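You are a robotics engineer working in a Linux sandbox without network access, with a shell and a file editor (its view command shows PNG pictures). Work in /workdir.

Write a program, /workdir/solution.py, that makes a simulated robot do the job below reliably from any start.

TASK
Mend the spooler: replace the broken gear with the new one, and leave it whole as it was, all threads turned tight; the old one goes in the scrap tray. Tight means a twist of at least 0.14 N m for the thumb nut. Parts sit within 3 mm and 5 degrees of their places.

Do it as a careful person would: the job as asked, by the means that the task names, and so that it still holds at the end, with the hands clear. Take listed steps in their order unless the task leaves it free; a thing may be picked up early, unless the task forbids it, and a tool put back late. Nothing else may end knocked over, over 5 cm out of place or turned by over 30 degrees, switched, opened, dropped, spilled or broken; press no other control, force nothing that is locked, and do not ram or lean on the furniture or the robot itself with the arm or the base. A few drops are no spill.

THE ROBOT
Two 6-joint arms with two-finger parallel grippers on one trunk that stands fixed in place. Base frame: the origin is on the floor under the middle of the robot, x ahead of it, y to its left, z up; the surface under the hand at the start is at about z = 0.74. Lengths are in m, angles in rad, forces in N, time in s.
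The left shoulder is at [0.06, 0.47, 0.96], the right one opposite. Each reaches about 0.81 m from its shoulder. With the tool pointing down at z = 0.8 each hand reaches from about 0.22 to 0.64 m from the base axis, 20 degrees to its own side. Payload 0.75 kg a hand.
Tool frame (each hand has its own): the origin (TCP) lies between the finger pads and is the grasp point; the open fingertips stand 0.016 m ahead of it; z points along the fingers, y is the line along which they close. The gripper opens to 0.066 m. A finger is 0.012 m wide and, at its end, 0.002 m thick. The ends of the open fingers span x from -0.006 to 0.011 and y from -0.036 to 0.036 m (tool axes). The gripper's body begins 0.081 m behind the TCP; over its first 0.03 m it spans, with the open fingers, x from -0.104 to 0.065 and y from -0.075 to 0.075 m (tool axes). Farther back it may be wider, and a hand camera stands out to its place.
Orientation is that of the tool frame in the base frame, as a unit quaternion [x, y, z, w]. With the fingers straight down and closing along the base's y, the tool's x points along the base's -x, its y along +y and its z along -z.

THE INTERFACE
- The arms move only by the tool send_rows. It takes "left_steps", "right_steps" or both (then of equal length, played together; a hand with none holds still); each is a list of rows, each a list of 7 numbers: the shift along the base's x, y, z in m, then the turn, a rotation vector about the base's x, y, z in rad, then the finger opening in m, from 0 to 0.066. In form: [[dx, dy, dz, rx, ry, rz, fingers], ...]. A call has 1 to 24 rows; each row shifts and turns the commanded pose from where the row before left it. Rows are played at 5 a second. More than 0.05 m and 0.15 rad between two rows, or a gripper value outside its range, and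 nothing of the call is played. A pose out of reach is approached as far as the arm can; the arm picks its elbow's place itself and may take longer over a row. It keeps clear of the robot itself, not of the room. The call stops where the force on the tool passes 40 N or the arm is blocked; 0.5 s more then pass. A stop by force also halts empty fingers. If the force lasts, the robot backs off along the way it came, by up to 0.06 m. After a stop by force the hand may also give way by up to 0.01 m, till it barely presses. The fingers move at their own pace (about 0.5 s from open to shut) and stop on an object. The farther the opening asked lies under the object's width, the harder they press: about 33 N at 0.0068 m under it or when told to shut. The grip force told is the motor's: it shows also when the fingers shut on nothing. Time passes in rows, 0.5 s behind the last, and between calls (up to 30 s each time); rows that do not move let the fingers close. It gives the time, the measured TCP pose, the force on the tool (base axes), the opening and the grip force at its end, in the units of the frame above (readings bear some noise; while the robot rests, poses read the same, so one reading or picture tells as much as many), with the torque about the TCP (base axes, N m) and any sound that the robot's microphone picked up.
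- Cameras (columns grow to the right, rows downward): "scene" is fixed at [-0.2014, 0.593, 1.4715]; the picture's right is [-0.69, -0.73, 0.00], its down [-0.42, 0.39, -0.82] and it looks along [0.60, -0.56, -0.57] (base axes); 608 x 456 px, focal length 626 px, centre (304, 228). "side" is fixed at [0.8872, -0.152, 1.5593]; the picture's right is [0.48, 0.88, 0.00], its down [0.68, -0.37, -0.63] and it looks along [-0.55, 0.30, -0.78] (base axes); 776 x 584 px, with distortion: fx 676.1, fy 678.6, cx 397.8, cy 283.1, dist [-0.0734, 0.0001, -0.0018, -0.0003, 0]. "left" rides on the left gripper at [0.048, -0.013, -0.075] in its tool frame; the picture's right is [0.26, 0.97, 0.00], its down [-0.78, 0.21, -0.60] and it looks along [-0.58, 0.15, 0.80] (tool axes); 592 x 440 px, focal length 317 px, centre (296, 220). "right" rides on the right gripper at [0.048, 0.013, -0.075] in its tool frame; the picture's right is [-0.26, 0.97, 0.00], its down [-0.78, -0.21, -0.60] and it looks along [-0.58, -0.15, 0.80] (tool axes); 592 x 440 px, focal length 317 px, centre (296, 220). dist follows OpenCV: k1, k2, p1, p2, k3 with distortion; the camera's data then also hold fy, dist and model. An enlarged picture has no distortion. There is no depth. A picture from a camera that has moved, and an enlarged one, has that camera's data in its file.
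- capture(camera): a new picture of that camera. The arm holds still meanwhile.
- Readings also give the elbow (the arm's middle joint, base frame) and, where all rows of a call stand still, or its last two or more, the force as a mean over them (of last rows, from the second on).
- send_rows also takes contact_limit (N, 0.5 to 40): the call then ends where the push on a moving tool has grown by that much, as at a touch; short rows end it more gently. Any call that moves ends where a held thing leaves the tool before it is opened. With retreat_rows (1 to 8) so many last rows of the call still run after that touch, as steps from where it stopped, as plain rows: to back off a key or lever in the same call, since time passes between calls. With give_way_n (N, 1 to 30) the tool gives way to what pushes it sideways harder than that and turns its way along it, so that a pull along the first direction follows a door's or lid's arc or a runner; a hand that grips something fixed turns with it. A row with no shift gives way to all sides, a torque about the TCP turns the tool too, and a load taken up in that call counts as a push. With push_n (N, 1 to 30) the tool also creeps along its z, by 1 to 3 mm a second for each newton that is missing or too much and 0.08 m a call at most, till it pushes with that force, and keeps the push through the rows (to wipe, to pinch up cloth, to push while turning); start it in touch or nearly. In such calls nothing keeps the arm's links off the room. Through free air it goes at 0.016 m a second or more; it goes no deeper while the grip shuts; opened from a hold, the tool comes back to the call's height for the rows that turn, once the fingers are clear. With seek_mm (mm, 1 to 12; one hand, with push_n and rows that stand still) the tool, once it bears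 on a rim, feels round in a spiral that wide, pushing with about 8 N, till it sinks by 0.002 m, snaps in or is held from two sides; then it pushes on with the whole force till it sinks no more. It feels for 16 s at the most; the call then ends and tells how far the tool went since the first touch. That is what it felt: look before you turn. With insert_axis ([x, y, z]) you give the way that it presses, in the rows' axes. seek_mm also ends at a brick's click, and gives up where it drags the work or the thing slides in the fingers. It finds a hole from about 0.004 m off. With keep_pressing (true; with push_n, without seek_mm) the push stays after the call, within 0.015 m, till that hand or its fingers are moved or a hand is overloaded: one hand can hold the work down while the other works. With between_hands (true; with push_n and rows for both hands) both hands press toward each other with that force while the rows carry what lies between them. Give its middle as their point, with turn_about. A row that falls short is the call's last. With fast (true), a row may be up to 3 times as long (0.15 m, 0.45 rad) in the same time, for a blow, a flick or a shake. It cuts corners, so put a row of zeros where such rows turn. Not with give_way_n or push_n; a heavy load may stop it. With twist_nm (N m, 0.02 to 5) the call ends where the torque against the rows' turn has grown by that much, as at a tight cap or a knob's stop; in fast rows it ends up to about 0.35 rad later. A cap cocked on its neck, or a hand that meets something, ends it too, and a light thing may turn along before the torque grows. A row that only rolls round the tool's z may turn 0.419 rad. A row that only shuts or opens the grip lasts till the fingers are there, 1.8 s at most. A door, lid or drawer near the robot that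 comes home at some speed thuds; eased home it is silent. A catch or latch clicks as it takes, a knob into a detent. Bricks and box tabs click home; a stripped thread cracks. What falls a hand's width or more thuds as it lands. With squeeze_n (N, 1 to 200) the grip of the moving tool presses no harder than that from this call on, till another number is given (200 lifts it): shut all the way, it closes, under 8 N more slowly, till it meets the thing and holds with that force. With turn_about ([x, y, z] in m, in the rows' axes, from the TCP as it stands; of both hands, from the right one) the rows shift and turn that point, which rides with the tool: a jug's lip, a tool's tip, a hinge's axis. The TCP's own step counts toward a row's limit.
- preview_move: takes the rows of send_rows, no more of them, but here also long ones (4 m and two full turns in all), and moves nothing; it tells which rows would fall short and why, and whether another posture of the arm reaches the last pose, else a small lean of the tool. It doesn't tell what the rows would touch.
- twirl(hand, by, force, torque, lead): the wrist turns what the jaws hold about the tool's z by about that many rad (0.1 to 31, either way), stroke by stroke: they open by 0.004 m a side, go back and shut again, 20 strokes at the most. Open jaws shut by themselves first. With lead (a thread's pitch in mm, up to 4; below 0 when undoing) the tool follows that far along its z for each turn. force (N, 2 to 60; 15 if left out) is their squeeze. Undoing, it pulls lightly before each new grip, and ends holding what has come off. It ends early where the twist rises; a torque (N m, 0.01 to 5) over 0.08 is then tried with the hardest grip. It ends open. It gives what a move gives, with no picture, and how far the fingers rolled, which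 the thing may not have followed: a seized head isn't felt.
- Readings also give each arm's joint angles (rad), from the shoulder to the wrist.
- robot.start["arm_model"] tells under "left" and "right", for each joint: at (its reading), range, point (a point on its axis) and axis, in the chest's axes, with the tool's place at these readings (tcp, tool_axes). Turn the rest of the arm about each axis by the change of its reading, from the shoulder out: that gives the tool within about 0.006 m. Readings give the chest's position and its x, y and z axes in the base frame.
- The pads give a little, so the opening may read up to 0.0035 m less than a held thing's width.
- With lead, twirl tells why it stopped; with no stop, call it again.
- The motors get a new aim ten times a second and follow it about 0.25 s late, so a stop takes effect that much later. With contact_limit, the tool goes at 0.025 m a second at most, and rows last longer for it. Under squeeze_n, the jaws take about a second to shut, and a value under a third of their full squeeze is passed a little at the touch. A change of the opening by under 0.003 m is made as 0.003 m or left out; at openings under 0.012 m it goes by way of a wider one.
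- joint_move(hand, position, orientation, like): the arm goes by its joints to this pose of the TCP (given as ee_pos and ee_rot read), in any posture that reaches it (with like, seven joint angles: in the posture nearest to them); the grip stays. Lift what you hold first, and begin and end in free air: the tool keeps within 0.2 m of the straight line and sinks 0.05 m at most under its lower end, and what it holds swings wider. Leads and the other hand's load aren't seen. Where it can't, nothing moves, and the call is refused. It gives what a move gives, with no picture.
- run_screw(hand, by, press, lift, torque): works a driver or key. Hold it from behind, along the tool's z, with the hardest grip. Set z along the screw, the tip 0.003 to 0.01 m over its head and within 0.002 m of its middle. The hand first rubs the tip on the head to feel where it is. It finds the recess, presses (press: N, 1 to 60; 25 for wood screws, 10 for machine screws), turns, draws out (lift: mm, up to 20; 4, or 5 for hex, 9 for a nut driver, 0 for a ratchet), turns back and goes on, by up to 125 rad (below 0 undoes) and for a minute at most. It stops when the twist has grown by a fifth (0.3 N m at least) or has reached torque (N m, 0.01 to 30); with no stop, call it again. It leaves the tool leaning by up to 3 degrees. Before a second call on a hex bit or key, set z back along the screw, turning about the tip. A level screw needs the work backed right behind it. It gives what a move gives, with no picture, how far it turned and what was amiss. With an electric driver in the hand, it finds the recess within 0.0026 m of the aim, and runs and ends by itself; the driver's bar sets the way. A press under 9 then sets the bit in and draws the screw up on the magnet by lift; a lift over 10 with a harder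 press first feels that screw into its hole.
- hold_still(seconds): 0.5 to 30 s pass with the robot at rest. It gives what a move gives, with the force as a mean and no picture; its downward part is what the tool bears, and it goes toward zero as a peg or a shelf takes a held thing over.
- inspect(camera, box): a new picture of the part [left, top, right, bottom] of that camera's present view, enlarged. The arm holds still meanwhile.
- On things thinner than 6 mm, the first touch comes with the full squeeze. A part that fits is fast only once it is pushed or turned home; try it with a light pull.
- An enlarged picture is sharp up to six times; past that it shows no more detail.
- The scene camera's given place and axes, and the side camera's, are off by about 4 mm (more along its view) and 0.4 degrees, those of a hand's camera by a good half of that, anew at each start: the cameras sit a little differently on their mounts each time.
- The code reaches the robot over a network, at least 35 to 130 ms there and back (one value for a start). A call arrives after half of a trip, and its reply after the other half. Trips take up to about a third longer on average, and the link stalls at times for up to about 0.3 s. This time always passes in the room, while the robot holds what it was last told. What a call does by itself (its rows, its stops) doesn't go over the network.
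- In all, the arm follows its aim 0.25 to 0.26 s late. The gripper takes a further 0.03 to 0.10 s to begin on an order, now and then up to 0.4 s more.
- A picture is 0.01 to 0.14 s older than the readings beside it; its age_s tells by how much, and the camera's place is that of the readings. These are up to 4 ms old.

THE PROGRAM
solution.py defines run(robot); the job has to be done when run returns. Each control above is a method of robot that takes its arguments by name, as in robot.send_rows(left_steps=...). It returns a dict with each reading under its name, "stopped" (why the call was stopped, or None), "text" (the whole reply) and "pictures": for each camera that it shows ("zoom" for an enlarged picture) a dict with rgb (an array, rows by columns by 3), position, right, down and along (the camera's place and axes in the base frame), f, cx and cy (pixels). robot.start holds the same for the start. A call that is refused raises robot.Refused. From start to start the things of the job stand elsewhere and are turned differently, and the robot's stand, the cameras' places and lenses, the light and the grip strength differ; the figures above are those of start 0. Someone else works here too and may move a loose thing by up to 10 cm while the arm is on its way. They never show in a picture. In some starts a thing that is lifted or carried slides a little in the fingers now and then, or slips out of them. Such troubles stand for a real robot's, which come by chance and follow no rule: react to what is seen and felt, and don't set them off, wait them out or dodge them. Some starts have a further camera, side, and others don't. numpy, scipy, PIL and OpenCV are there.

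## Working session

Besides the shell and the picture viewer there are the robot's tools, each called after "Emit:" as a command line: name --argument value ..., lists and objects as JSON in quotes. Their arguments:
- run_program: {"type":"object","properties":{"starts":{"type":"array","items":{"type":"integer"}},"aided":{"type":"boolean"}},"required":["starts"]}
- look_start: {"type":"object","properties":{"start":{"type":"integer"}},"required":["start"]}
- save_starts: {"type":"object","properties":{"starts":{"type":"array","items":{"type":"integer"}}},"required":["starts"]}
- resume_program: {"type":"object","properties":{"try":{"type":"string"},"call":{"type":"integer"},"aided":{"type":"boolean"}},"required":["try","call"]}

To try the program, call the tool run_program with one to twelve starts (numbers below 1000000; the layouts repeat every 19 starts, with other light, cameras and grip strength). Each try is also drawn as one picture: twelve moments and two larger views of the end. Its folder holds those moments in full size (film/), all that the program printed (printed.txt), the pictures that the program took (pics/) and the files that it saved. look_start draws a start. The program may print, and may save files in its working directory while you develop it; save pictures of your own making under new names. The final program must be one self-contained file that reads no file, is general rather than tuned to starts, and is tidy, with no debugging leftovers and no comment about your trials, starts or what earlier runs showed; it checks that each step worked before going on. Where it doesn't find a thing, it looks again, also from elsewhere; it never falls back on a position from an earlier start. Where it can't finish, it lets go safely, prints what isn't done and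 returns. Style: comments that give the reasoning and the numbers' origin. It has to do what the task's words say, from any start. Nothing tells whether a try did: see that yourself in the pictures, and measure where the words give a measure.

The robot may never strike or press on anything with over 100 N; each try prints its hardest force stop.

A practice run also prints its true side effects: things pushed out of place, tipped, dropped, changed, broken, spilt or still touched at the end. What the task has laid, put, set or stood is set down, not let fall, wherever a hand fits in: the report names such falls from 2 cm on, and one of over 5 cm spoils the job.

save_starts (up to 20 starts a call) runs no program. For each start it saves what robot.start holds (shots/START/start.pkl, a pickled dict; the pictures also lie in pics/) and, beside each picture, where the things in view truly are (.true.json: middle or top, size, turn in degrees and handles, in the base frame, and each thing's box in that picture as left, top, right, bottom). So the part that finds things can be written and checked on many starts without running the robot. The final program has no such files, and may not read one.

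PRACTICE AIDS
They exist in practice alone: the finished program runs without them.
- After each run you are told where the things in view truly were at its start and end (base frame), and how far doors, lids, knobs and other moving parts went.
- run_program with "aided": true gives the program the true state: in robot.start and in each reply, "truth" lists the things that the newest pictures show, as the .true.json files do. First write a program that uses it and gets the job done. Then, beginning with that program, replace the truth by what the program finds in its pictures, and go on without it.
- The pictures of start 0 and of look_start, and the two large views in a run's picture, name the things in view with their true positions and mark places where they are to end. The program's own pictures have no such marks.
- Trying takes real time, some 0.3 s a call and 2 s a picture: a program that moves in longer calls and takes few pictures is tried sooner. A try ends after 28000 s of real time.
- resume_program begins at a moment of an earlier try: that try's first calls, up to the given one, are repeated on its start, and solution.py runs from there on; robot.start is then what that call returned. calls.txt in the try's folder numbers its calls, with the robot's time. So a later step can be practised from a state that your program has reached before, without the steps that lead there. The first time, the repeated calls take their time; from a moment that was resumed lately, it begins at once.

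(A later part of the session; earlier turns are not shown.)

```bash
cd /workdir && wc -l src/*.py && cat src/a_geom.py src/b_mesh.py src/c_vision.py
```

```text
   85 src/a_geom.py
  116 src/b_mesh.py
  375 src/c_vision.py
  110 src/d_parts.py
  285 src/e_arm.py
  220 src/f_bench.py
  158 src/g_plan.py
  443 src/h_job.py
 1792 total
import copy
from functools import partial

import cv2
import numpy as np
from scipy.spatial.transform import Rotation

MM = 0.001
DEG = np.pi / 180
UP = np.array([0.0, 0.0, 1.0])


# ---------------------------------------------------------------- poses (4 x 4 matrices)

def rot(vector):
    return cv2.Rodrigues(np.array(vector, float))[0]


def rotvec(matrix):
    return cv2.Rodrigues(np.array(matrix, float))[0].ravel()


def pose(R=np.eye(3), p=(0, 0, 0)):
    T = np.eye(4)
    T[:3, :3], T[:3, 3] = R, p
    return T


def shift(x=0.0, y=0.0, z=0.0):
    return pose(p=(x, y, z))


def spin(x=0.0, y=0.0, z=0.0):
    return pose(rot([x, y, z]))


def raised(T, height):
    return shift(z=height) @ T


def inv(T):
    return pose(T[:3, :3].T, -T[:3, :3].T @ T[:3, 3])


def apply(T, points):
    points = np.asarray(points, float)
    return (points.reshape(-1, 3) @ T[:3, :3].T + T[:3, 3]).reshape(points.shape)


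def nudged(T, step):
    """T shifted by step[:3] and turned about its own origin by step[3:], in the outer axes."""
    return pose(rot(step[3:]) @ T[:3, :3], T[:3, 3] + step[:3])


def gap(A, B):
    """The step that nudges B to A."""
    return np.r_[A[:3, 3] - B[:3, 3], rotvec(A[:3, :3] @ B[:3, :3].T)]


def norm(v):
    return np.linalg.norm(v, axis=-1)


def unit(v):
    return v / np.maximum(norm(v), 1e-12)[..., None]


def wrap(angle, period=2 * np.pi):
    return (angle + period / 2) % period - period / 2


def yaw_of(T):
    return np.arctan2(T[1, 0] - T[0, 1], T[0, 0] + T[1, 1])


def lean_of(T):
    return np.arccos(np.clip(T[2, 2], -1, 1))


def swing(a, b):
    """The shortest rotation from direction a to direction b."""
    axis = np.cross(a, b)
    return rot(unit(axis) * np.arctan2(norm(axis), a @ b))


# ---------------------------------------------------------------- shapes of the things

# Typical RGB of each surface where it faces up. Only the direction of the contrast between two
# surfaces is used, so the light and the colour cast matter little.
PAINTS = {"table": (118, 135, 158), "teal": (35, 80, 102), "cream": (200, 185, 160),
          "white": (200, 195, 195), "red": (150, 32, 36), "wood": (195, 155, 110),
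          "brass": (140, 95, 20), "orange": (185, 80, 35), "grey": (62, 60, 62),
          "steel": (120, 120, 125), "glass": (110, 138, 135), "black": (18, 18, 18),
          "paper": (190, 180, 175)}
PAINT_INDEX = {name: i for i, name in enumerate(PAINTS)}
PAINT_RGB = np.array(list(PAINTS.values()), float)


class Mesh:
    """Flat four-sided faces, and the edges between them."""

    def __init__(self, quads, paint, edges, sides):
        self.quads, self.paint, self.edges, self.sides = quads, paint, edges, sides
        self.normals = unit(np.cross(quads[:, 2] - quads[:, 0], quads[:, 3] - quads[:, 1]))
        bend = (self.normals[sides[:, 0]] * self.normals[sides[:, 1]]).sum(1)
        self.sharp = bend < np.cos(32 * DEG)
        self.opaque = paint[0] != PAINT_INDEX["glass"]
        self.low, self.high = quads.min((0, 1)), quads.max((0, 1))

    def __add__(self, other):
        return Mesh(np.r_[self.quads, other.quads], np.r_[self.paint, other.paint],
                    np.r_[self.edges, other.edges], np.r_[self.sides, other.sides + len(self.quads)])

    def moved(self, T):
        other = copy.copy(self)
        other.quads, other.edges = apply(T, self.quads), apply(T, self.edges)
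        other.normals = self.normals @ T[:3, :3].T
        other.fronts = (other.normals * other.quads[:, 0]).sum(1) < 0    # facing the origin
        return other

    def dots(self, spacing):
        """Points spread over the faces, for judging distances."""
        longest = norm(self.quads - np.roll(self.quads, 1, axis=1)).max(1)
        steps, found = np.ceil(longest / spacing).astype(int), []
        for count in np.unique(steps):
            u, v = np.mgrid[0:1:(count + 1) * 1j, 0:1:(count + 1) * 1j].reshape(2, -1)
            blend = np.c_[(1 - u) * (1 - v), u * (1 - v), u * v, (1 - u) * v]
            found.append((blend @ self.quads[steps == count]).reshape(-1, 3))
        found = np.concatenate(found)
        return found[np.unique(np.rint(found / spacing), axis=0, return_index=True)[1]]


def joined(meshes):
    return sum(meshes[1:], meshes[0])


def loft(rings, paint):
    """A skin over rings of points (mm). The rings run anticlockwise, and follow each other
    outward along the underside, up the flank and inward along the top."""
    a = np.array(rings, float) * MM
    b = np.roll(a, -1, axis=1)
    face = np.arange((len(a) - 1) * a.shape[1]).reshape(len(a) - 1, -1)
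    quads = np.stack([a[:-1], b[:-1], b[1:], a[1:]], 2).reshape(-1, 4, 3)
    edges = np.r_[np.stack([a[1:-1], b[1:-1]], 2).reshape(-1, 2, 3),
                  np.stack([a[:-1], a[1:]], 2).reshape(-1, 2, 3)]
    sides = np.r_[np.stack([face[:-1], face[1:]], 2).reshape(-1, 2),
                  np.stack([np.roll(face, 1, axis=1), face], 2).reshape(-1, 2)]
    return Mesh(quads, np.full(len(quads), PAINT_INDEX[paint]), edges, sides)


def ring(radius, z, y=0.0, angles=np.arange(40) * 9 * DEG):
    return np.c_[radius * np.cos(angles), y + radius * np.sin(angles), np.full(len(angles), z)]


def lathe(profile, paint, y=0.0):
    """A turned body from its (radius, height) profile."""
    return loft([ring(r, z, y) for r, z in profile], paint)


def rounded(x, y0, y1, corner, z):
    """A rectangle from -x to x and y0 to y1 with round corners."""
    arc = np.linspace(0, 90 * DEG, 7 if corner else 1)
    centres = [(x - corner, y1 - corner), (corner - x, y1 - corner),
               (corner - x, y0 + corner), (x - corner, y0 + corner)]
    return np.concatenate([ring(corner, z, cy, arc + k * 90 * DEG) + (cx, 0, 0)
                           for k, (cx, cy) in enumerate(centres)])


def capped(rings, paint):
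    """A solid from its rings, closed at both ends."""
    ends = [np.broadcast_to(np.mean(r, 0), np.shape(r)) for r in (rings[0], rings[-1])]
    return loft([ends[0], *rings, ends[1]], paint)


def block(x, y0, y1, z0, z1, paint, corner=0.0):
    return capped([rounded(x, y0, y1, corner, z) for z in (z0, z1)], paint)


def gear(teeth, under, top, paint, tip=2.05):
    """A module 2 gear, 12 mm thick, with a tooth on its x axis. under and top are the turned
    profiles of its two faces; tip is how far the teeth pass the pitch circle."""
    half = np.array([-2.1, -1.53, -0.66, 0.66, 1.53, 2.1])
    radii = teeth + np.minimum([-2.45, 0, 2.05, 2.05, 0, -2.45], np.reshape(tip, (-1, 1)))
    radii = np.broadcast_to(radii, (teeth, 6))
    angles = (np.arange(teeth)[:, None] * 2 * np.pi / teeth + half / radii).ravel()
    profile = [*under, (radii.ravel(), 0), (radii.ravel(), 12), *top]
    return loft([ring(r, z, angles=angles) for r, z in profile], paint)


def stroke(points, z, width=1.3):
    """A pen line through (x, y) points."""
    points = np.array(points, float)
    ends = unit(np.diff(points, axis=0))
    along = unit(np.r_[ends[:1], ends[1:] + ends[:-1], ends[-1:]])
    side = np.c_[along[:, 1], -along[:, 0]] * width / 2
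    middle = np.r_[points, points[::-1]]
    outline = middle + np.r_[side, -side[::-1]]
    return loft([np.c_[p, np.full(len(p), h)] for p, h in
                 ((outline, z), (outline, z + 0.02), (middle, z + 0.02))], "white")


# ---------------------------------------------------------------- fitting a shape to a picture

# Brightness and two opponent colours; colour counts more, since shadows change brightness alone.
OPPONENT = np.array([[0.25, 0.35, 0.15], [1.0, -1.0, 0.0], [0.0, -1.0, 1.0]]).T
# The clear cover may be darker or lighter than what is behind it, but it is always greener, by
# about 6 grey levels. These RGB weights give zero for white and for the table, lit or shaded.
GREENNESS = 3 * np.linalg.solve(OPPONENT, (-0.575, 1, -0.425))


class View:
    """One picture. Poses in it are given in the camera's axes (right, down, along)."""

    def __init__(self, picture, enlarged=1.0):
        self.rgb = picture["rgb"]
        self.blur = np.sqrt(enlarged)    # an edge's doubt in pixels, against a plain picture's
        self.f = picture["f"]
        self.centre = np.array([picture["cx"], picture["cy"]]) - 0.5
        self.size = np.array(self.rgb.shape[1::-1])
        axes = np.array([picture["right"], picture["down"], picture["along"]]).T
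        self.camera = pose(Rotation.from_matrix(axes).as_matrix(), picture["position"])
        self.tones = self.rgb.astype(np.float32) @ OPPONENT.astype(np.float32)

    def project(self, points):
        return points[..., :2] / np.maximum(points[..., 2:], 1e-3) * self.f + self.centre

    def rays(self, pixels):
        flat = (np.asarray(pixels, float) - self.centre) / self.f
        return np.concatenate([flat, np.ones_like(flat[..., :1])], -1)

    def holds(self, pixels, margin=0):
        return ((pixels > margin) & (pixels < self.size - 1 - margin)).all(-1)


def sample(image, pixels):
    pixels = pixels.astype(np.float32)
    return cv2.remap(image, pixels[..., 0], pixels[..., 1], cv2.INTER_LINEAR,
                     borderMode=cv2.BORDER_REPLICATE)


def cast(view, meshes, pixels, up):
    """Depth, expected RGB and mesh number of the nearest face at each pixel; behind all lies
    the table."""
    count, p = len(pixels), pixels.astype(np.float32)
    depth, owner = np.full(count, np.inf), np.full(count, -1)
    colour = np.tile(PAINT_RGB[PAINT_INDEX["table"]], (count, 1))
    for number in sorted(range(len(meshes) if count else 0), key=lambda k: not meshes[k].opaque):
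        mesh = meshes[number]
        faces = np.flatnonzero(mesh.fronts & (mesh.quads[..., 2].min(1) > 2 * MM))
        corners = view.project(mesh.quads[faces]).astype(np.float32)
        low, high = corners.min(1), corners.max(1)
        near = ((high >= p.min(0)) & (low <= p.max(0))).all(1)
        if not near.any():
            continue
        faces, corners, low, high = faces[near], corners[near], low[near], high[near]
        some = np.flatnonzero(((p >= low.min(0)) & (p <= high.max(0))).all(1))
        x, y = p[some, :1], p[some, 1:]
        i, j = np.nonzero((x >= low[:, 0]) & (x <= high[:, 0]) & (y >= low[:, 1]) & (y <= high[:, 1]))
        i = some[i]
        a = corners[j] - p[i, None]
        b = np.roll(a, -1, axis=1)
        inside = (a[..., 0] * b[..., 1] - a[..., 1] * b[..., 0] <= 1e-3).all(1)
        i, j = i[inside], faces[j[inside]]
        reach = ((mesh.normals[j] * mesh.quads[j, 0]).sum(1)
                 / np.minimum((mesh.normals[j] * view.rays(pixels[i])).sum(1), -1e-9))
        order = np.argsort(-reach)
        order = order[reach[order] < depth[i[order]]]
        i, j = i[order], j[order]
        if mesh.opaque:    # upright faces get about half the light of level ones
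            light = 0.62 + 0.38 * np.clip(mesh.normals[j] @ up, -0.5, 1)
            depth[i], owner[i] = reach[order], number
            colour[i] = PAINT_RGB[mesh.paint[j]] * light[:, None]
        else:              # the cover lets through about half of the light, and adds some green
            colour[i] = 0.45 * colour[i] + (38, 54, 52)
    return depth, colour, owner


class Outline:
    """Points on the edges of a mesh that show in a view, each with the edge's direction and the
    contrast expected across it. around lists the other meshes in view; up is the world's up."""

    def __init__(self, view, mesh, T, around, up):
        self.view, self.glass = view, not mesh.opaque
        body = mesh.moved(T)
        front = body.fronts[body.sides]
        drawn = (front[:, 0] != front[:, 1]) | (front[:, 0] & body.sharp)
        edge = np.flatnonzero(drawn & (body.edges[..., 2].min(1) > 10 * MM))
        ends = view.project(body.edges[edge])
        near = ((ends.max(1) > 0) & (ends.min(1) < view.size)).all(1)
        edge, length = edge[near], norm(ends[near, 1] - ends[near, 0])
        run = np.r_[0, np.cumsum(length)]
        marks = np.arange(0.5, run[-1], max(2.0 * view.blur, run[-1] / 1200))
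        k = np.searchsorted(run, marks) - 1
        self.edge, self.part = edge[k], (marks - run[k]) / length[k]
        self.along = mesh.edges[self.edge, 1] - mesh.edges[self.edge, 0]
        self.points = mesh.edges[self.edge, 0] + self.part[:, None] * self.along
        self.contrast = np.zeros_like(self.points)
        self.keep(view.holds(self.placed(T)[1], 3))

        seen, pixels, across = self.placed(T)
        both = np.r_[pixels + 0.6 * across, pixels - 0.6 * across]
        depth, colour, owner = cast(view, [body, *around], both, up)
        step = np.subtract(*(colour @ OPPONENT).reshape(2, -1, 3))
        if self.glass:
            step = np.outer(step @ GREENNESS, unit(GREENNESS))
        self.contrast = unit(step) * (norm(GREENNESS) if self.glass else 1)
        nearer = depth.reshape(2, -1) < seen[:, 2] - 1.0 * MM - 2 * seen[:, 2] / view.f
        free = ~nearer.all(0) & ~(nearer & (owner.reshape(2, -1) > 0)).any(0)
        self.keep(free & (norm(step) > 14))

    def keep(self, which):
        for name in ("edge", "part", "along", "points", "contrast"):
            setattr(self, name, getattr(self, name)[which])

    def placed(self, T):
        """The points in the camera's axes, their pixels and the edge normals in the picture."""
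        seen = apply(T, self.points)
        pixels = self.view.project(seen)
        tangent = unit(self.view.project(seen + 1e-3 * self.along @ T[:3, :3].T) - pixels)
        return seen, pixels, np.c_[-tangent[:, 1], tangent[:, 0]]

    def search(self, T, reach):
        """Look across each edge for the three best steps of the expected contrast."""
        _, self.pixels, self.across = self.placed(T)
        offsets = np.arange(-reach - 2, reach + 2.1, 0.5)
        tangent = np.c_[self.across[:, 1], -self.across[:, 0]]
        lines = self.pixels[:, None] + offsets[:, None] * self.across[:, None]
        tones = sum(sample(self.view.tones, lines + s * tangent[:, None]) for s in (-1, 0, 1)) / 3
        tones = cv2.GaussianBlur(tones, (7, 1), 1.4)
        step = tones[:, 4:] - tones[:, :-4]
        score = (step * self.contrast[:, None]).sum(2)
        if self.glass:    # where it mirrors the ceiling it is bright instead of green
            score = np.maximum(score, 0.4 * step[..., 0] * np.sign(self.contrast @ GREENNESS)[:, None])
        else:
            score -= 0.4 * np.sqrt(np.maximum((step ** 2).sum(2) - score ** 2, 0))
        left, mid, right = score[:, :-2], score[:, 1:-1], score[:, 2:]
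        peaks = np.where((mid > left) & (mid >= right) & (mid > 4), mid, 0)
        best = np.argsort(-peaks, axis=1)[:, :3]
        left, mid, right, peaks = (np.take_along_axis(v, best, 1) for v in (left, mid, right, peaks))
        fine = 0.25 * (right - left) / np.maximum(2 * mid - left - right, 1e-6)
        self.found = offsets[3:-3][best] + np.clip(fine, -0.25, 0.25)
        self.strength = peaks ** 2 / (peaks ** 2 + 9.0 ** 2) * peaks / np.maximum(peaks[:, :1], 1e-6)

    def misses(self, T, spread):
        """For each point: pixels to the edge found, its weight, and how a nudge of T moves it."""
        seen = apply(T, self.points)
        moved = ((self.view.project(seen) - self.pixels) * self.across).sum(1)
        miss = self.found - moved[:, None]
        weight = self.strength / (1 + (miss / spread) ** 2) ** 2
        total = weight.sum(1)
        flat = (self.across * seen[:, :2]).sum(1) / seen[:, 2]
        pull = np.c_[self.across, -flat] * self.view.f / seen[:, 2:]
        return ((weight * miss).sum(1) / np.maximum(total, 1e-9), np.minimum(total, 1),
                np.c_[pull, np.cross(seen - T[:3, 3], pull)])

    def best_shift(self, T, reach, blur):
        """The shift in pixels that lays most of the outline on edges, and how well it then fits."""
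        _, pixels, across = self.placed(T)
        tones = cv2.GaussianBlur(self.view.tones, (0, 0), blur)
        slopes = np.dstack([cv2.Sobel(tones, -1, 1, 0), cv2.Sobel(tones, -1, 0, 1)]) * blur / 4
        slopes = np.pad(slopes, ((reach, reach), (reach, reach), (0, 0)))
        wanted = np.c_[self.contrast * across[:, :1], self.contrast * across[:, 1:]]
        stride, votes = max(1, int(blur)), 0
        chosen = np.flatnonzero(self.view.holds(pixels))[::max(1, len(pixels) // 300)]
        for (x, y), w in zip(np.rint(pixels[chosen]).astype(int), wanted[chosen].astype(np.float32)):
            patch = slopes[y:y + 2 * reach + 1:stride, x:x + 2 * reach + 1:stride]
            votes = votes + np.clip(patch @ w / 25, -0.3, 1)
        if not len(chosen):
            return np.zeros(2), 0.0
        row, column = np.unravel_index(np.argmax(votes), votes.shape)
        return np.array([column, row]) * stride - reach, votes.max() / len(chosen)


class Guess:
    """A mesh at a pose in the camera's axes, where it is expected with the information matrix
    doubt. A guess that rides is expected to move along with the first guess of its fit.
    The fit leaves here the pose and its covariance, the number of outline points that should show
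    (shown), that of those on edges (count), their share (support) and the verdict (seen)."""

    def __init__(self, mesh, T, doubt, rides=False, start=None):
        self.mesh, self.prior, self.doubt, self.rides = mesh, T, doubt, rides
        self.T = T if start is None else start
        self.outlines, self.traced = [], None

    def trace(self, views, around, up):
        self.traced = self.T
        outlines = [Outline(view, self.mesh, self.T, around, up) for view in views]
        self.outlines = [outline for outline in outlines if len(outline.points) > 5]

    def stale(self):
        return self.traced is None or abs(gap(self.T, self.traced) / np.repeat([MM, DEG], 3)).max() > 1


def lever(arm):
    """How a nudge about one point shows at another, arm away from it."""
    matrix = np.eye(6)
    matrix[:3, 3:] = np.cross(arm, np.eye(3))
    return matrix


def fit(views, guesses, around, up, reaches=(6, 3, 2)):
    """Move the guesses till their outlines lie on the edges of the views, which share one camera
    pose. reaches tells for each round how many pixels away an edge is sought."""
    first, size = guesses[0], 6 * len(guesses)
    for reach in reaches:
        solids = [(guess, guess.mesh.moved(guess.T)) for guess in guesses]
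        for guess in guesses:
            if guess.stale():
                guess.trace(views, around + [m for g, m in solids if g is not guess], up)
            for outline in guess.outlines:
                outline.search(guess.T, np.ceil(reach * outline.view.blur) + 1)
        for spread in np.geomspace(reach, max(reach / 3, 1.0), 5):
            information, pull = np.zeros((size, size)), np.zeros(size)
            for k, guess in enumerate(guesses):
                own, J, prior = slice(6 * k, 6 * k + 6), np.eye(6, size, 6 * k), guess.prior
                if guess.rides:
                    prior = first.T @ inv(first.prior) @ prior
                    J[:, :6] = -lever(prior[:3, 3] - first.T[:3, 3])
                information += J.T @ guess.doubt @ J
                pull += J.T @ guess.doubt @ gap(prior, guess.T)
                for outline in guess.outlines:
                    miss, weight, J = outline.misses(guess.T, spread * outline.view.blur)
                    # Neighbouring points err alike, so each counts as if good to about 2 pixels.
                    weight = weight / (2 * spread * outline.view.blur) ** 2
                    information[own, own] += J.T @ (J * weight[:, None])
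                    pull[own] += J.T @ (weight * miss)
            covariance = np.linalg.inv(information)
            for guess, step in zip(guesses, (covariance @ pull).reshape(-1, 6)):
                guess.T = nudged(guess.T, step)
    for k, guess in enumerate(guesses):
        hits = np.concatenate([[0]] + [o.misses(guess.T, 1.5 * o.view.blur)[1] for o in guess.outlines])
        guess.support, guess.count, guess.shown = hits.mean(), hits.sum(), len(hits) - 1
        guess.seen = guess.support > 0.3 and guess.count > 25
        guess.covariance = covariance[6 * k:6 * k + 6, 6 * k:6 * k + 6]


def doubt_of(metres, radians, axes=np.eye(3)):
    """An information matrix from standard deviations along and about the given axes."""
    both = np.kron(np.eye(2), axes)
    spread = np.r_[np.broadcast_to(metres, 3), np.broadcast_to(radians, 3)]
    return both @ np.diag(spread ** -2.0) @ both.T


def search(view, mesh, T, reach, around, up, rolls=(0,), blur=2.0):
    """T turned about the camera so that the outline lies on edges, within reach pixels."""
    outline = Outline(view, mesh, T, around, up)
    if len(outline.points) < 20:
        return T
    middle = unit(apply(T, outline.points).mean(0))
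    found = []
    for roll in rolls:
        rolled = pose(rot(middle * roll)) @ T
        offset, score = outline.best_shift(rolled, int(reach), blur)
        aim = unit(view.rays(view.project(middle) + offset))
        found.append((pose(swing(middle, aim)) @ rolled, score))
    return max(found, key=lambda f: f[1])[0]


# ---------------------------------------------------------------- finding a thing by its colours

def chroma(rgb):
    """Hue and saturation as a vector, shortened for vivid colours, and a little of the brightness."""
    rgb = np.asarray(rgb, np.float32) + 4
    total = rgb.sum(-1)
    r, g, b = np.moveaxis(rgb, -1, 0) / total
    hue = np.stack([0.866 * (r - b), g - (r + b) / 2], -1)
    return np.concatenate([hue / np.sqrt(norm(hue) + 0.03)[..., None], 0.1 * np.log(total)[..., None]], -1)


def silhouette(view, meshes, margin):
    mask = np.zeros(view.rgb.shape[:2], np.uint8)
    for mesh in meshes:
        for corners in view.project(mesh.quads[mesh.fronts & (mesh.quads[..., 2].min(1) > 2 * MM)]):
            cv2.fillConvexPoly(mask, np.int32(np.clip(corners, -1e4, 1e4)), 1)
    return cv2.dilate(mask, np.ones((2 * margin + 1,) * 2)) > 0


def top_view(meshes):
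    """Sample points of what shows from above, and of the table round it, with their colours."""
    lens = View({"rgb": np.zeros((1, 1, 3)), "f": 2000, "cx": 0.5, "cy": 0.5, "position": 2 * UP,
                 "right": (1, 0, 0), "down": (0, -1, 0), "along": -UP})    # a pixel is 1 mm
    meshes = [mesh.moved(inv(lens.camera)) for mesh in meshes]
    corners = lens.project(np.concatenate([mesh.quads.reshape(-1, 3) for mesh in meshes]))
    pixels = np.stack(np.meshgrid(*map(np.arange, corners.min(0) - 15, corners.max(0) + 15, (3, 3))), -1)
    depth, colour, _ = cast(lens, meshes, pixels.reshape(-1, 2), -UP)
    points = np.c_[pixels.reshape(-1, 2) * (MM, -MM), np.maximum(2 - depth, 0)]
    bare = (colour == PAINT_RGB[PAINT_INDEX["table"]]).all(1)
    away = 3 * cv2.distanceTransform(np.uint8(bare).reshape(pixels.shape[:2]), cv2.DIST_L2, 3).ravel()
    pick = np.random.default_rng(0).permutation
    on, off = pick(np.flatnonzero(~bare))[:160], pick(np.flatnonzero((away > 5) & (away < 14)))[:80]
    return points[on], colour[on], points[off]


class Chart:
    """Several pictures of the table, laid on a grid over it. Each shot is a view, the camera's
    pose and the meshes, in the camera's axes, that hide something in it."""

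    CELL = 4 * MM
    GRID = np.stack(np.meshgrid(np.arange(0.1, 0.8, CELL), np.arange(-0.56, 0.56, CELL), indexing="ij"), -1)
    TABLE = chroma(PAINT_RGB[PAINT_INDEX["table"]])

    def __init__(self, shots, level):
        self.level, self.shots, self.layers = level, [], {}
        for view, camera, hiding in shots:
            rgb = cv2.GaussianBlur(view.rgb, (3, 3), 0).astype(np.float32)
            shown = ~silhouette(view, hiding, 4)
            # White balance: most of what is bluish right before the robot is the table.
            near = (self.GRID[..., 0] < 0.6) & (abs(self.GRID[..., 1]) < 0.4)
            seen = sample(np.dstack([rgb, shown]), self.pixels(view, camera, 0))[near]
            inside = view.holds(self.pixels(view, camera, 0))[near]
            table = seen[inside & (seen[:, 3] > 0.9) & (seen[:, 2] > np.maximum(1.04 * seen[:, 0], 45)), :3]
            if len(table) > 100:
                rgb *= PAINT_RGB[PAINT_INDEX["table"]] / np.median(table, 0)
                shown &= rgb.max(2) > 35    # the robot is black
                self.shots.append((view, camera, hiding, np.dstack([chroma(rgb), shown]).astype(np.float32)))

    def pixels(self, view, camera, height):
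        points = np.dstack([self.GRID, np.full(self.GRID.shape[:2], self.level + height)])
        return view.project(apply(inv(camera), points))

    def likeness(self, colour, height, spread):
        """For each cell: 1 where it has this chroma, 0 where it is spread off or does not show."""
        if height not in self.layers:
            self.layers[height] = []
            for view, camera, _, image in self.shots:
                pixels = self.pixels(view, camera, height)
                layer = sample(image, pixels)
                # Steep views count most: less is hidden in them, and they are sharper.
                steep = (1 + (norm(self.GRID - camera[:2, 3]) / (camera[2, 3] - self.level)) ** 2) ** -2
                self.layers[height].append((layer[..., :3], (layer[..., 3] > 0.9) * view.holds(pixels) * steep))
        total, weight = np.zeros((2, *self.GRID.shape[:2]), np.float32)
        for layer, shown in self.layers[height]:
            total += shown * np.maximum(1 - norm(layer - colour) / spread, -0.5)
            weight += shown
        return total / np.maximum(weight, 0.02)

    def bare(self):
        return self.likeness(self.TABLE, 0, 0.2) > 0.3

    def scan(self, pattern, turns):
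        """For each turn of a top view: its score and pose at the likeliest place, the best first."""
        points, colours, around = pattern
        maps, terms, edge = {}, [], int(norm(around).max() / self.CELL) + 2
        for point, colour in zip(points, colours):
            key = (*np.rint(colour / 12), round(point[2] / 0.006) * 0.006)
            if key not in maps:
                spread = max(norm(chroma(colour) - self.TABLE), 0.08)
                maps[key] = np.pad(self.likeness(chroma(colour), key[3], spread), edge) / len(points)
            terms.append(key)
        bare = np.pad(self.likeness(self.TABLE, 0, 0.2), edge)
        maps["around"] = 0.5 * np.minimum(bare - 0.6, 0) / len(around)
        terms += ["around"] * len(around)
        found, (rows, columns) = [], self.GRID.shape[:2]
        for turn in turns:
            score = np.zeros((rows, columns), np.float32)
            steps = np.rint(apply(spin(z=turn), np.r_[points, around])[:, :2] / self.CELL).astype(int) + edge
            for key, (i, j) in zip(terms, steps):
                score += maps[key][i:i + rows, j:j + columns]
            found.append((score.max(), shift(*self.GRID.reshape(-1, 2)[score.argmax()], self.level) @ spin(z=turn)))
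        return sorted(found, key=lambda f: -f[0])

    def sharpness(self, mesh, T, reach):
        """How well the mesh's outline at about this pose lies on edges: 0 by chance, 0.3 if it is there."""
        scores, weights = [0], [10]
        for view, camera, hiding, _ in self.shots:
            S = inv(camera) @ T
            if view.holds(view.project(apply(S, (mesh.low + mesh.high) / 2))):
                outline = Outline(view, mesh, S, hiding, camera[2, :3])
                scores.append(outline.best_shift(S, reach, 1.5)[1] - 0.2)
                weights.append(len(outline.points))
        return np.average(scores, weights=weights)

    def find(self, mesh, turns, reach):
        """Colours propose poses, and edges choose among the best of them. Gives a score and the pose."""
        proposals = self.scan(top_view([mesh]), turns)[:12]
        return max(((score + self.sharpness(mesh, T, reach), T) for score, T in proposals), key=lambda f: f[0])
```

```bash
cd /workdir && cat src/d_parts.py src/e_arm.py
```

```text
# ---------------------------------------------------------------- the spooler and the other things
# All sizes are in mm and were measured in close pictures. The bench frame has its origin on the
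# table under the nut, z up and y toward the crank. A part's origin is the middle of its bore,
# in its underside.

CRANK_Y, SPINDLE_Y, PIN_YS = 58.0, -38.0, (-68.0, 104.0)
PITCH = 2 * np.pi / 22    # from tooth to tooth of the gear that is changed


def lettering():
    """The bold strokes of "HAND SPOOLER" on the plate: sharp edges that show in most views."""
    top, foot, arc = 3.2, -3.2, np.linspace(-90, 90, 7) * DEG

    def bowl(y, x0, x1, width):
        r = (x1 - x0) / 2
        return [(x0, y), *np.c_[x0 + r + r * np.sin(arc), y - width + 0.9 * r * (1 - np.cos(arc))], (x1, y)]

    lines = [[(foot, y), (top, y)] for y in (2.65, -1.4, -10.45, -14.7, -17.1, -32.2, -52.6, -58.25, -64.3)]
    lines += [[(x, y), (x, y - 4.3)] for x, y in ((0.15, 2.8), (-2.7, -52.5), (-2.7, -58.3), (0, -58.2), (2.7, -58.3))]
    lines += [[(foot, -3.35), (top, -5.6)], [(foot, -8.3), (top, -6.1)], [(2.9, -10.9), (-2.9, -14.3)],
              [(-0.4, -66.6), (foot, -68.6)],
              bowl(-17.1, -2.7, 2.7, 4.45), bowl(-32.2, -0.5, 2.7, 3.95), bowl(-64.3, -0.3, 2.7, 4.2)]
    lines += [ring(2.7, 0, y, np.linspace(0, 2 * np.pi, 17))[:, :2] for y in (-40.65, -47.7)]
    return joined([stroke(np.add(line, (-38.1, 0.9)), 14.1, 1.2) for line in lines])


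def plate():
    """What is screwed to the table: the plate, its tabs, the end posts, the washer and the axle."""
    meshes = [block(47.65, -87.75, 119.4, 0, 13.15, "teal", 13.6), lettering(),
              block(12, -110, -87.75, 0, 4.7, "teal"), block(12, 119.4, 142, 0, 4.7, "teal"),
              lathe([(9, 14), (9, 15.4), (0, 15.4)], "brass"),
              lathe([(5, 15.4), (5, 29), (3.8, 30.2), (3, 30.2), (3, 43.45), (1.65, 44.8), (0, 44.8)], "steel")]
    for y in PIN_YS:
        meshes += [lathe([(6, 14), (6, 29.5), (0, 29.5)], "teal", y),
                   lathe([(3, 29.5), (3, 37.8), (2, 38.8), (0, 38.8)], "steel", y)]
    return joined(meshes)


def wheel(teeth, hub):
    """The crank's or the spindle's gear with its shaft."""
    rim = teeth - 5.65
    return (gear(teeth, [(0, 0)], [(rim, 12), (rim, 10.5), (0, 10.5)], "cream")
            + lathe([(hub, 10.5), (hub, 20.5), (hub - 1.5, 22), (6, 22), (6, 33), (5, 34), (0, 34)], "cream"))


def idler(paint, tip=2.05):
    face = [(16.35, 0), (16.35, 1.5), (9.2, 1.5), (9.2, 0), (5.3, 0)]
    return gear(22, face[::-1], [(r, 12 - z) for r, z in face] + [(5.3, 0)], paint, tip)


def cover():
    """A clear strip, built of five fields with a hole in each."""
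    holes = [(PIN_YS[0], 3.4), (SPINDLE_Y, 8.4), (0, 3.4), (CRANK_Y, 10.4), (PIN_YS[1], 3.4)]
    cuts, fields = [-78, -55, -17, 29, 85, 114], []
    angles = (np.arange(24) * 15 - 45) * DEG
    for (y, r), a, b in zip(holes, cuts, cuts[1:]):
        corners = [(17, a, 0), (17, b, 0), (-17, b, 0), (-17, a, 0), (17, a, 0)]
        rim = np.concatenate([np.linspace(p, q, 6, endpoint=False) for p, q in zip(corners, corners[1:])])
        bore = ring(r, 0, y, angles)
        fields.append(loft([bore + 6 * UP, bore, rim, rim + 6 * UP, bore + 6 * UP, bore], "glass"))
    return joined(fields)


def nut():
    return lathe([(3.25, 0), (7, 0), (7, 3.7), (10.85, 3.7), (10.85, 12.55), (10.35, 13.05),
                  (3.25, 13.05), (3.25, 0)], "brass")


def crank():
    return joined([lathe([(0, 0), (10.8, 0), (10.8, 21.6), (0, 21.6)], "red"),
                   block(6.6, 0, 48, 16, 21.58, "red"),
                   lathe([(0, 16), (9, 16), (9, 21.6), (0, 21.6)], "red", 48),
                   lathe([(0, 25), (9, 25), (9, 51), (6, 54), (0, 54)], "wood", 48)])


def cone():
    return lathe([(0, 0), (11, 0), (11, 13.8), (29.3, 13.8), (29.3, 15.7), (18.9, 15.7), (12.15, 95.6),
                  (0, 95.6)], "white")


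def tray():
    """Its long side lies along y."""
    walls = [(50, 0), (50, 30), (46, 30), (46, 4)]
    return capped([rounded(x, -x - 10, x + 10, x - 40, z) for x, z in walls], "red")


def leaflet(length=297):
    """An A3 board that leans back, toward x, from its foot along y."""
    top = length * np.array([np.sin(27 * DEG), 0, np.cos(27 * DEG)])
    return capped([rounded(1.5, -210, 210, 0, 0) + offset for offset in (0, top)], "paper")


def fingers(width):
    """The two fingers in the tool frame, as the hand's camera sees them."""
    tip = [(-1.9, 0, 16.3), (8, 0, 16.6), (8, 1.73, 16.6), (-1.9, 1.73, 16.3)]
    root = [(-19.9, 5, -34), (20.4, 5, -34), (18.1, 24.2, -34), (-19.9, 24.2, -34)]
    return paired([root, tip], width)


def knuckles(width):
    """A rough hull of what lies behind the fingers; it only marks what cannot be seen."""
    levels = ((-22, 21, 7, -60), (-20, 27, 6.5, -50), (-18, 26, 6, -43), (-16, 20, 5, -33))
    return paired([[(a, y, z), (b, y, z), (b, y + 22, z), (a, y + 22, z)] for a, b, y, z in levels], width)


def paired(rings, width):
    rings = np.array(rings, float) + (0, width / 2 / MM, 0)
    return capped(list(rings), "black") + capped(list(rings[:, ::-1] * (1, -1, 1)), "black")

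# ---------------------------------------------------------------- the arms

DOWN = spin(y=np.pi)        # fingers straight down, closing along y
OPEN = 0.066
JOINTS = [0, 1, 3, 4, 5, 6]  # the readings list a seventh joint that never moves
WRIST = 0.2                  # from the TCP back to the wrist's centre, by the arm's model
REACH = 0.602                # from shoulder to wrist; at 0.606 the elbow is straight


class Retry(Exception):
    """A step went wrong in a way that another attempt may mend."""


class Chain:
    """The kinematics of one arm, from the robot's own description of it."""

    def __init__(self, model, chest):
        self.rest = np.array(model["at"])[JOINTS]
        self.low, self.high = np.array(model["range"])[JOINTS].T
        self.axes = unit(np.array(model["axis"])[JOINTS]) @ chest[:3, :3].T
        self.points = apply(chest, np.array(model["point"])[JOINTS])
        self.tool = chest @ pose(rot(rotvec(np.array(model["tool_axes"]).T)), model["tcp"])

    def forward(self, q):
        """The tool's pose at these joint angles, and how each joint nudges it."""
        T, axes, points = np.eye(4), np.zeros((6, 3)), np.zeros((6, 3))
        for i, (axis, point) in enumerate(zip(self.axes, self.points)):
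            axes[i], points[i] = T[:3, :3] @ axis, T[:3, :3] @ point + T[:3, 3]
            R = rot(axis * (q[i] - self.rest[i]))
            T = T @ pose(R, point - R @ point)
        T = T @ self.tool
        return T, np.c_[np.cross(axes, T[:3, 3] - points), axes].T

    def inverse(self, T, q):
        """Joint angles for the pose T, starting from q. Beyond reach the tool leans."""
        scale = np.array([1, 1, 1, 0.05, 0.05, 0.05])
        for _ in range(40):
            now, jacobian = self.forward(q)
            J = jacobian * scale[:, None]
            step = np.linalg.solve(J.T @ J + 1e-6 * np.eye(6), J.T @ (gap(T, now) * scale))
            q = q + step * min(1, 0.3 / max(abs(step).max(), 1e-9))
            if abs(step).max() < 1e-5:
                break
        return q


class Hand:
    """One arm. Poses given to it and by it are true ones: the readings, corrected by the joint
    offsets (zero) and the small rest (local) that its camera has shown."""

    # Half the dead band that friction gives each joint (rad), measured by stepping to and fro,
    # and how far the aim is ahead of the joint in the middle of that band.
    PLAY = np.array([2.0, 14.0, 5.0, 1.5, 2.0, 1.5]) * 1e-3
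    SAG = np.array([0.0, -16.0, -8.0, 0.0, 0.0, 0.0]) * 1e-3
    STIFFNESS = np.array([280, 280, 280, 120, 120, 17])    # N m/rad, from pressing on the table

    def __init__(self, robot, side):
        self.robot, self.side = robot, side
        start = robot.start
        chest = pose(np.array(start["chest axes"]).T, start["chest position"])
        self.chain = Chain(start["arm_model"][side], chest)
        self.shoulder = self.chain.points[1]
        self.q = self.chain.rest
        self.zero, self.local = np.zeros(6), np.zeros(6)
        # The motors' aim is not told, so it is tracked: aim = joint + bias + a lead within PLAY.
        self.aim, self.bias = self.chain.tool, self.SAG
        self.told_mount = inv(self.chain.tool) @ View(start["pictures"][side]).camera
        self.mount = self.told_mount    # the camera's true pose in the tool frame
        self.order = OPEN               # the opening last asked for
        self.held, self.snapped, self.pictures = None, False, 1
        self.note(start)

    def note(self, reply):
        """Take in the readings. The joints are rounded coarsely, the position finely: merge them."""
        side = self.side
        q = np.array(reply[side + "_joint angles"])[JOINTS]
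        read = pose(Rotation.from_quat(reply[side + "_ee_rot"]).as_matrix(), reply[side + "_ee_pos"])
        self.q = self.merged(q, read, 0.7e-3)
        self.width = reply[side + "_grip_width"]
        self.twist = np.array(reply[side + "_wrist_torque"]) @ read[:3, 2]
        self.force = np.array(reply.get(side + "_mean force", reply[side + "_ft_force"]))
        self.snapped |= "snap" in str(reply.get("heard"))

    def merged(self, q, read, roughness):
        now, jacobian = self.chain.forward(q)
        weight = 0.7e-3 / np.repeat([0.05 * MM, roughness], 3)
        J = jacobian * weight[:, None]
        return q + np.linalg.solve(J.T @ J + np.eye(6), J.T @ (gap(read, now) * weight))

    @property
    def tool(self):
        return nudged(self.chain.forward(self.q + self.zero)[0], self.local)

    @property
    def camera(self):
        return self.tool @ self.mount

    def angles(self, T, near=None):
        near = self.q if near is None else near
        return self.chain.inverse(nudged(T, -self.local), near + self.zero) - self.zero

    def aimed(self):
        return self.chain.inverse(self.aim, self.q)

    def posture(self, T):
        """Joint angles for a pose far from the present one. The roll joint cannot pass half a turn."""
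        q = self.chain.rest.copy()
        now, jacobian = self.chain.forward(q)
        q[5] += rotvec(swing(T[:3, 2], now[:3, 2]) @ T[:3, :3] @ now[:3, :3].T) @ jacobian[3:, 5]
        q = self.angles(T, q)
        return np.r_[q[:5], wrap(q[5])]

    def winding(self, q):
        """How far the wrist is rolled from its middle, clockwise as seen from above."""
        T, jacobian = self.chain.forward(q)
        return q[5] * (jacobian[3:, 5] @ T[:3, 2])

    def wound(self, T, winding):
        return T @ spin(z=winding - self.winding(self.posture(T)))

    def stretch(self, T):
        return norm(T[..., :3, 3] - WRIST * T[..., :3, 2] - self.shoulder)

    def within_reach(self, T):
        """T, leaned about the TCP as far as the arm's length asks."""
        for _ in range(45):
            if self.stretch(T) > REACH:
                T = nudged(T, np.r_[0, 0, 0, DEG * unit(np.cross(T[:3, 2], T[:3, 3] - self.shoulder))])
        return T

    def send(self, poses, width=None, turn=0.145, **options):
        """Move the aim through these poses, in rows no longer than the robot takes."""
        self.order = self.order if width is None else float(np.clip(width, 0, OPEN))
        aims = [self.aim]
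        for T in poses:
            last, step = aims[-1], gap(T, aims[-1])
            count = int(max(norm(step[:3]) / 0.048, norm(step[3:]) / turn)) + 1
            aims += [nudged(last, step * (k + 1) / count) for k in range(count)]
        for k in range(0, len(aims) - 1, 24):
            part = aims[k:k + 25]
            rows = [[*map(float, gap(b, a)), self.order] for a, b in zip(part, part[1:])]
            reply = self.robot.send_rows(**{self.side + "_steps": rows}, **options)
            self.note(reply)
            self.aim = part[-1]
            if reply["stopped"] or "out of reach" in reply["text"]:
                self.aim = self.chain.forward(self.q)[0]    # the robot puts the aim about where the tool is
                raise Retry(f"the {self.side} arm stopped: {reply['stopped'] or 'out of reach'}")
            if self.lost_hold():
                raise Retry(f"the {self.held.name} slipped out")

    def anchor(self, rise):
        """Go up by a joint move. Rows only shift the aim; this sets it to a pose that is known."""
        T = self.within_reach(raised(self.chain.forward(self.q)[0], rise))
        self.note(self.robot.joint_move(hand=self.side, position=T[:3, 3].tolist(),
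                                        orientation=Rotation.from_matrix(T[:3, :3]).as_quat().tolist(),
                                        like=np.insert(self.q, 2, 0).tolist()))
        self.aim, self.bias = T, self.SAG

    def lost_hold(self):
        return self.held is not None and self.width < self.held.width - 7 * MM

    def follow(self, path, rest=0, pressing=False, **options):
        """Play a list of joint angles, leading every joint through its dead band."""
        begin = last = self.q
        lead = np.clip(self.aimed() - self.q - self.bias, -self.PLAY, self.PLAY)
        poses = []
        for q in path:
            moving = abs(q - last) > 0.3e-3
            lead = np.where(moving, np.sign(q - last) * self.PLAY, lead)
            last = np.where(moving, q, last)
            poses.append(self.chain.forward(q + self.bias + lead)[0])
        self.send(poses + poses[-1:] * rest, **options)
        if not pressing:
            # A joint that did not budge has more dead band than thought: push it on next time.
            stuck = abs(self.q - begin) < 0.3 * abs(last - begin)
            short = self.aimed() - self.q - self.bias - lead
            change = np.where(stuck, short + 0.3 * lead, 0.5 * short * (last != begin))
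            self.bias = np.clip(self.bias + change, self.SAG - 0.04, self.SAG + 0.04)

    def line(self, goal, pace=0.03):
        start, q, path = self.tool, self.q, []
        step = gap(goal, start)
        count = int(np.ceil(max(norm(step[:3]) / pace, norm(step[3:]) / 0.1, 1)))
        for k in range(1, count + 1):
            q = self.angles(nudged(start, step * k / count), q)
            path.append(q)
        return path

    def go(self, goal, pace=0.03, **options):
        self.follow(self.line(goal, pace), **options)

    def relax(self):
        """Put every joint's aim in the middle of its dead band, so that the tool pushes on nothing."""
        self.bias = np.clip(self.bias, self.SAG - 0.005, self.SAG + 0.005)
        self.send([self.chain.forward(self.q + self.bias)[0]])

    def roll(self, angle):
        """Turn about the fingers' axis; positive is clockwise as seen from above."""
        count = int(abs(angle) / 0.4) + 1
        self.send([self.aim @ spin(z=angle * (k + 1) / count) for k in range(count)], turn=0.41)

    def grip(self, width, **options):
        """Move the fingers alone."""
        self.send([self.aim] * 2, width, **options)

    def miss(self, goal, point):
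        """The step from the tool's pose to the goal, at a point that rides with the tool."""
        return gap(goal @ shift(*point), self.tool @ shift(*point))

    def creep(self, step, point):
        """Shift a point that rides with the tool. The wrist joints move in jerks of about half a
        degree, so they rest and the three big joints do the fine work."""
        T, jacobian = self.chain.forward(self.q + self.zero)
        J = (lever(T[:3, :3] @ point) @ jacobian)[:3, :3]
        turn = np.linalg.solve(J.T @ J + 0.03 ** 2 * np.eye(3), J.T @ step)
        self.follow([self.q + np.r_[turn, 0, 0, 0]])

    def settle(self, goal, point=(0, 0, 0), across=0.8 * MM, height=1.5 * MM, tries=6):
        """Correct till the point is where the goal puts it, unless something is in the way."""
        force = self.force
        for _ in range(tries):
            miss = self.miss(goal, point)
            askew = norm(miss[3:]) > 0.8 * DEG
            if norm(miss[:2]) < across and abs(miss[2]) < height and not askew:
                return
            if askew or norm(miss[:3]) > 4 * MM:
                self.go(goal)
            else:
                self.creep(miss[:3], point)
            if norm(self.force - force) > 20:
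                return self.relax()

    def advance(self, goal, point=(0, 0, 0), way=-1, step=2 * MM):
        """Step down (way 1: up) to the goal, taking out the miss in the other directions too.
        Gives the height that is left where something is in the way.

        The force reading is blurred by friction, and a joint may stick for a step or two in free
        air. So a block is a stall together with some force, or a long stall, or much force."""
        left, stalls = way * self.miss(goal, point)[2], 0
        forces = [self.force[2]]
        for _ in range(40):
            if left < 0.4 * MM:
                break
            miss = self.miss(goal, point)
            miss[2] = way * min(left + 0.3 * MM, step) if stalls == 0 else way * 1.5 * MM
            self.follow([self.angles(nudged(self.tool @ shift(*point), miss) @ shift(*-np.array(point)))])
            before, left = left, way * self.miss(goal, point)[2]
            stalls = stalls + 1 if before - left < 0.6 * MM else 0
            push = way * (np.median(forces) - self.force[2])
            if (stalls >= 2 and push > 6) or stalls >= 4 or push > 14:
                self.relax()
                break
            if stalls == 0:
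                forces.append(self.force[2])
        return left

    def press(self, force, point):
        """Push straight down at a point that rides with the tool, till it has grown by this force
        or something snaps home. Each joint is aimed ahead by what its share of the load asks."""
        T, jacobian = self.chain.forward(self.q + self.zero)
        per_newton = -(lever(T[:3, :3] @ point) @ jacobian)[2] / self.STIFFNESS
        easy, begin = self.force[2], self.aimed()
        for asked in np.arange(4, 1.5 * force + 8, 4):
            if self.force[2] - easy < force and not self.snapped:
                self.send([self.chain.forward(begin + asked * per_newton)[0]] * 3)

    def picture(self, box=None):
        if box is None:
            view = View(self.robot.capture(camera=self.side)["pictures"][self.side])
            # Readings and pictures are both noisy, so the mount that links them is a running mean.
            self.pictures += 1
            linked = gap(inv(self.chain.forward(self.q)[0]) @ view.camera, self.told_mount)
            linked = np.clip(linked, -0.6 * MM, 0.6 * MM) * [1, 1, 1, 0, 0, 0]
            self.told_mount = nudged(self.told_mount, linked / min(self.pictures, 12))
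            self.q = self.merged(self.q, view.camera @ inv(self.told_mount), 0.15e-3)
            return view
        return View(self.robot.inspect(camera=self.side, box=box)["pictures"]["zoom"],
                    592 / (box[2] - box[0]))


def facing(point, heading, lean=0.0):
    """A tool pose with a level closing line. The camera looks toward the heading, and the
    fingers lean that way."""
    return shift(*point) @ spin(z=heading) @ spin(y=-lean) @ DOWN
```

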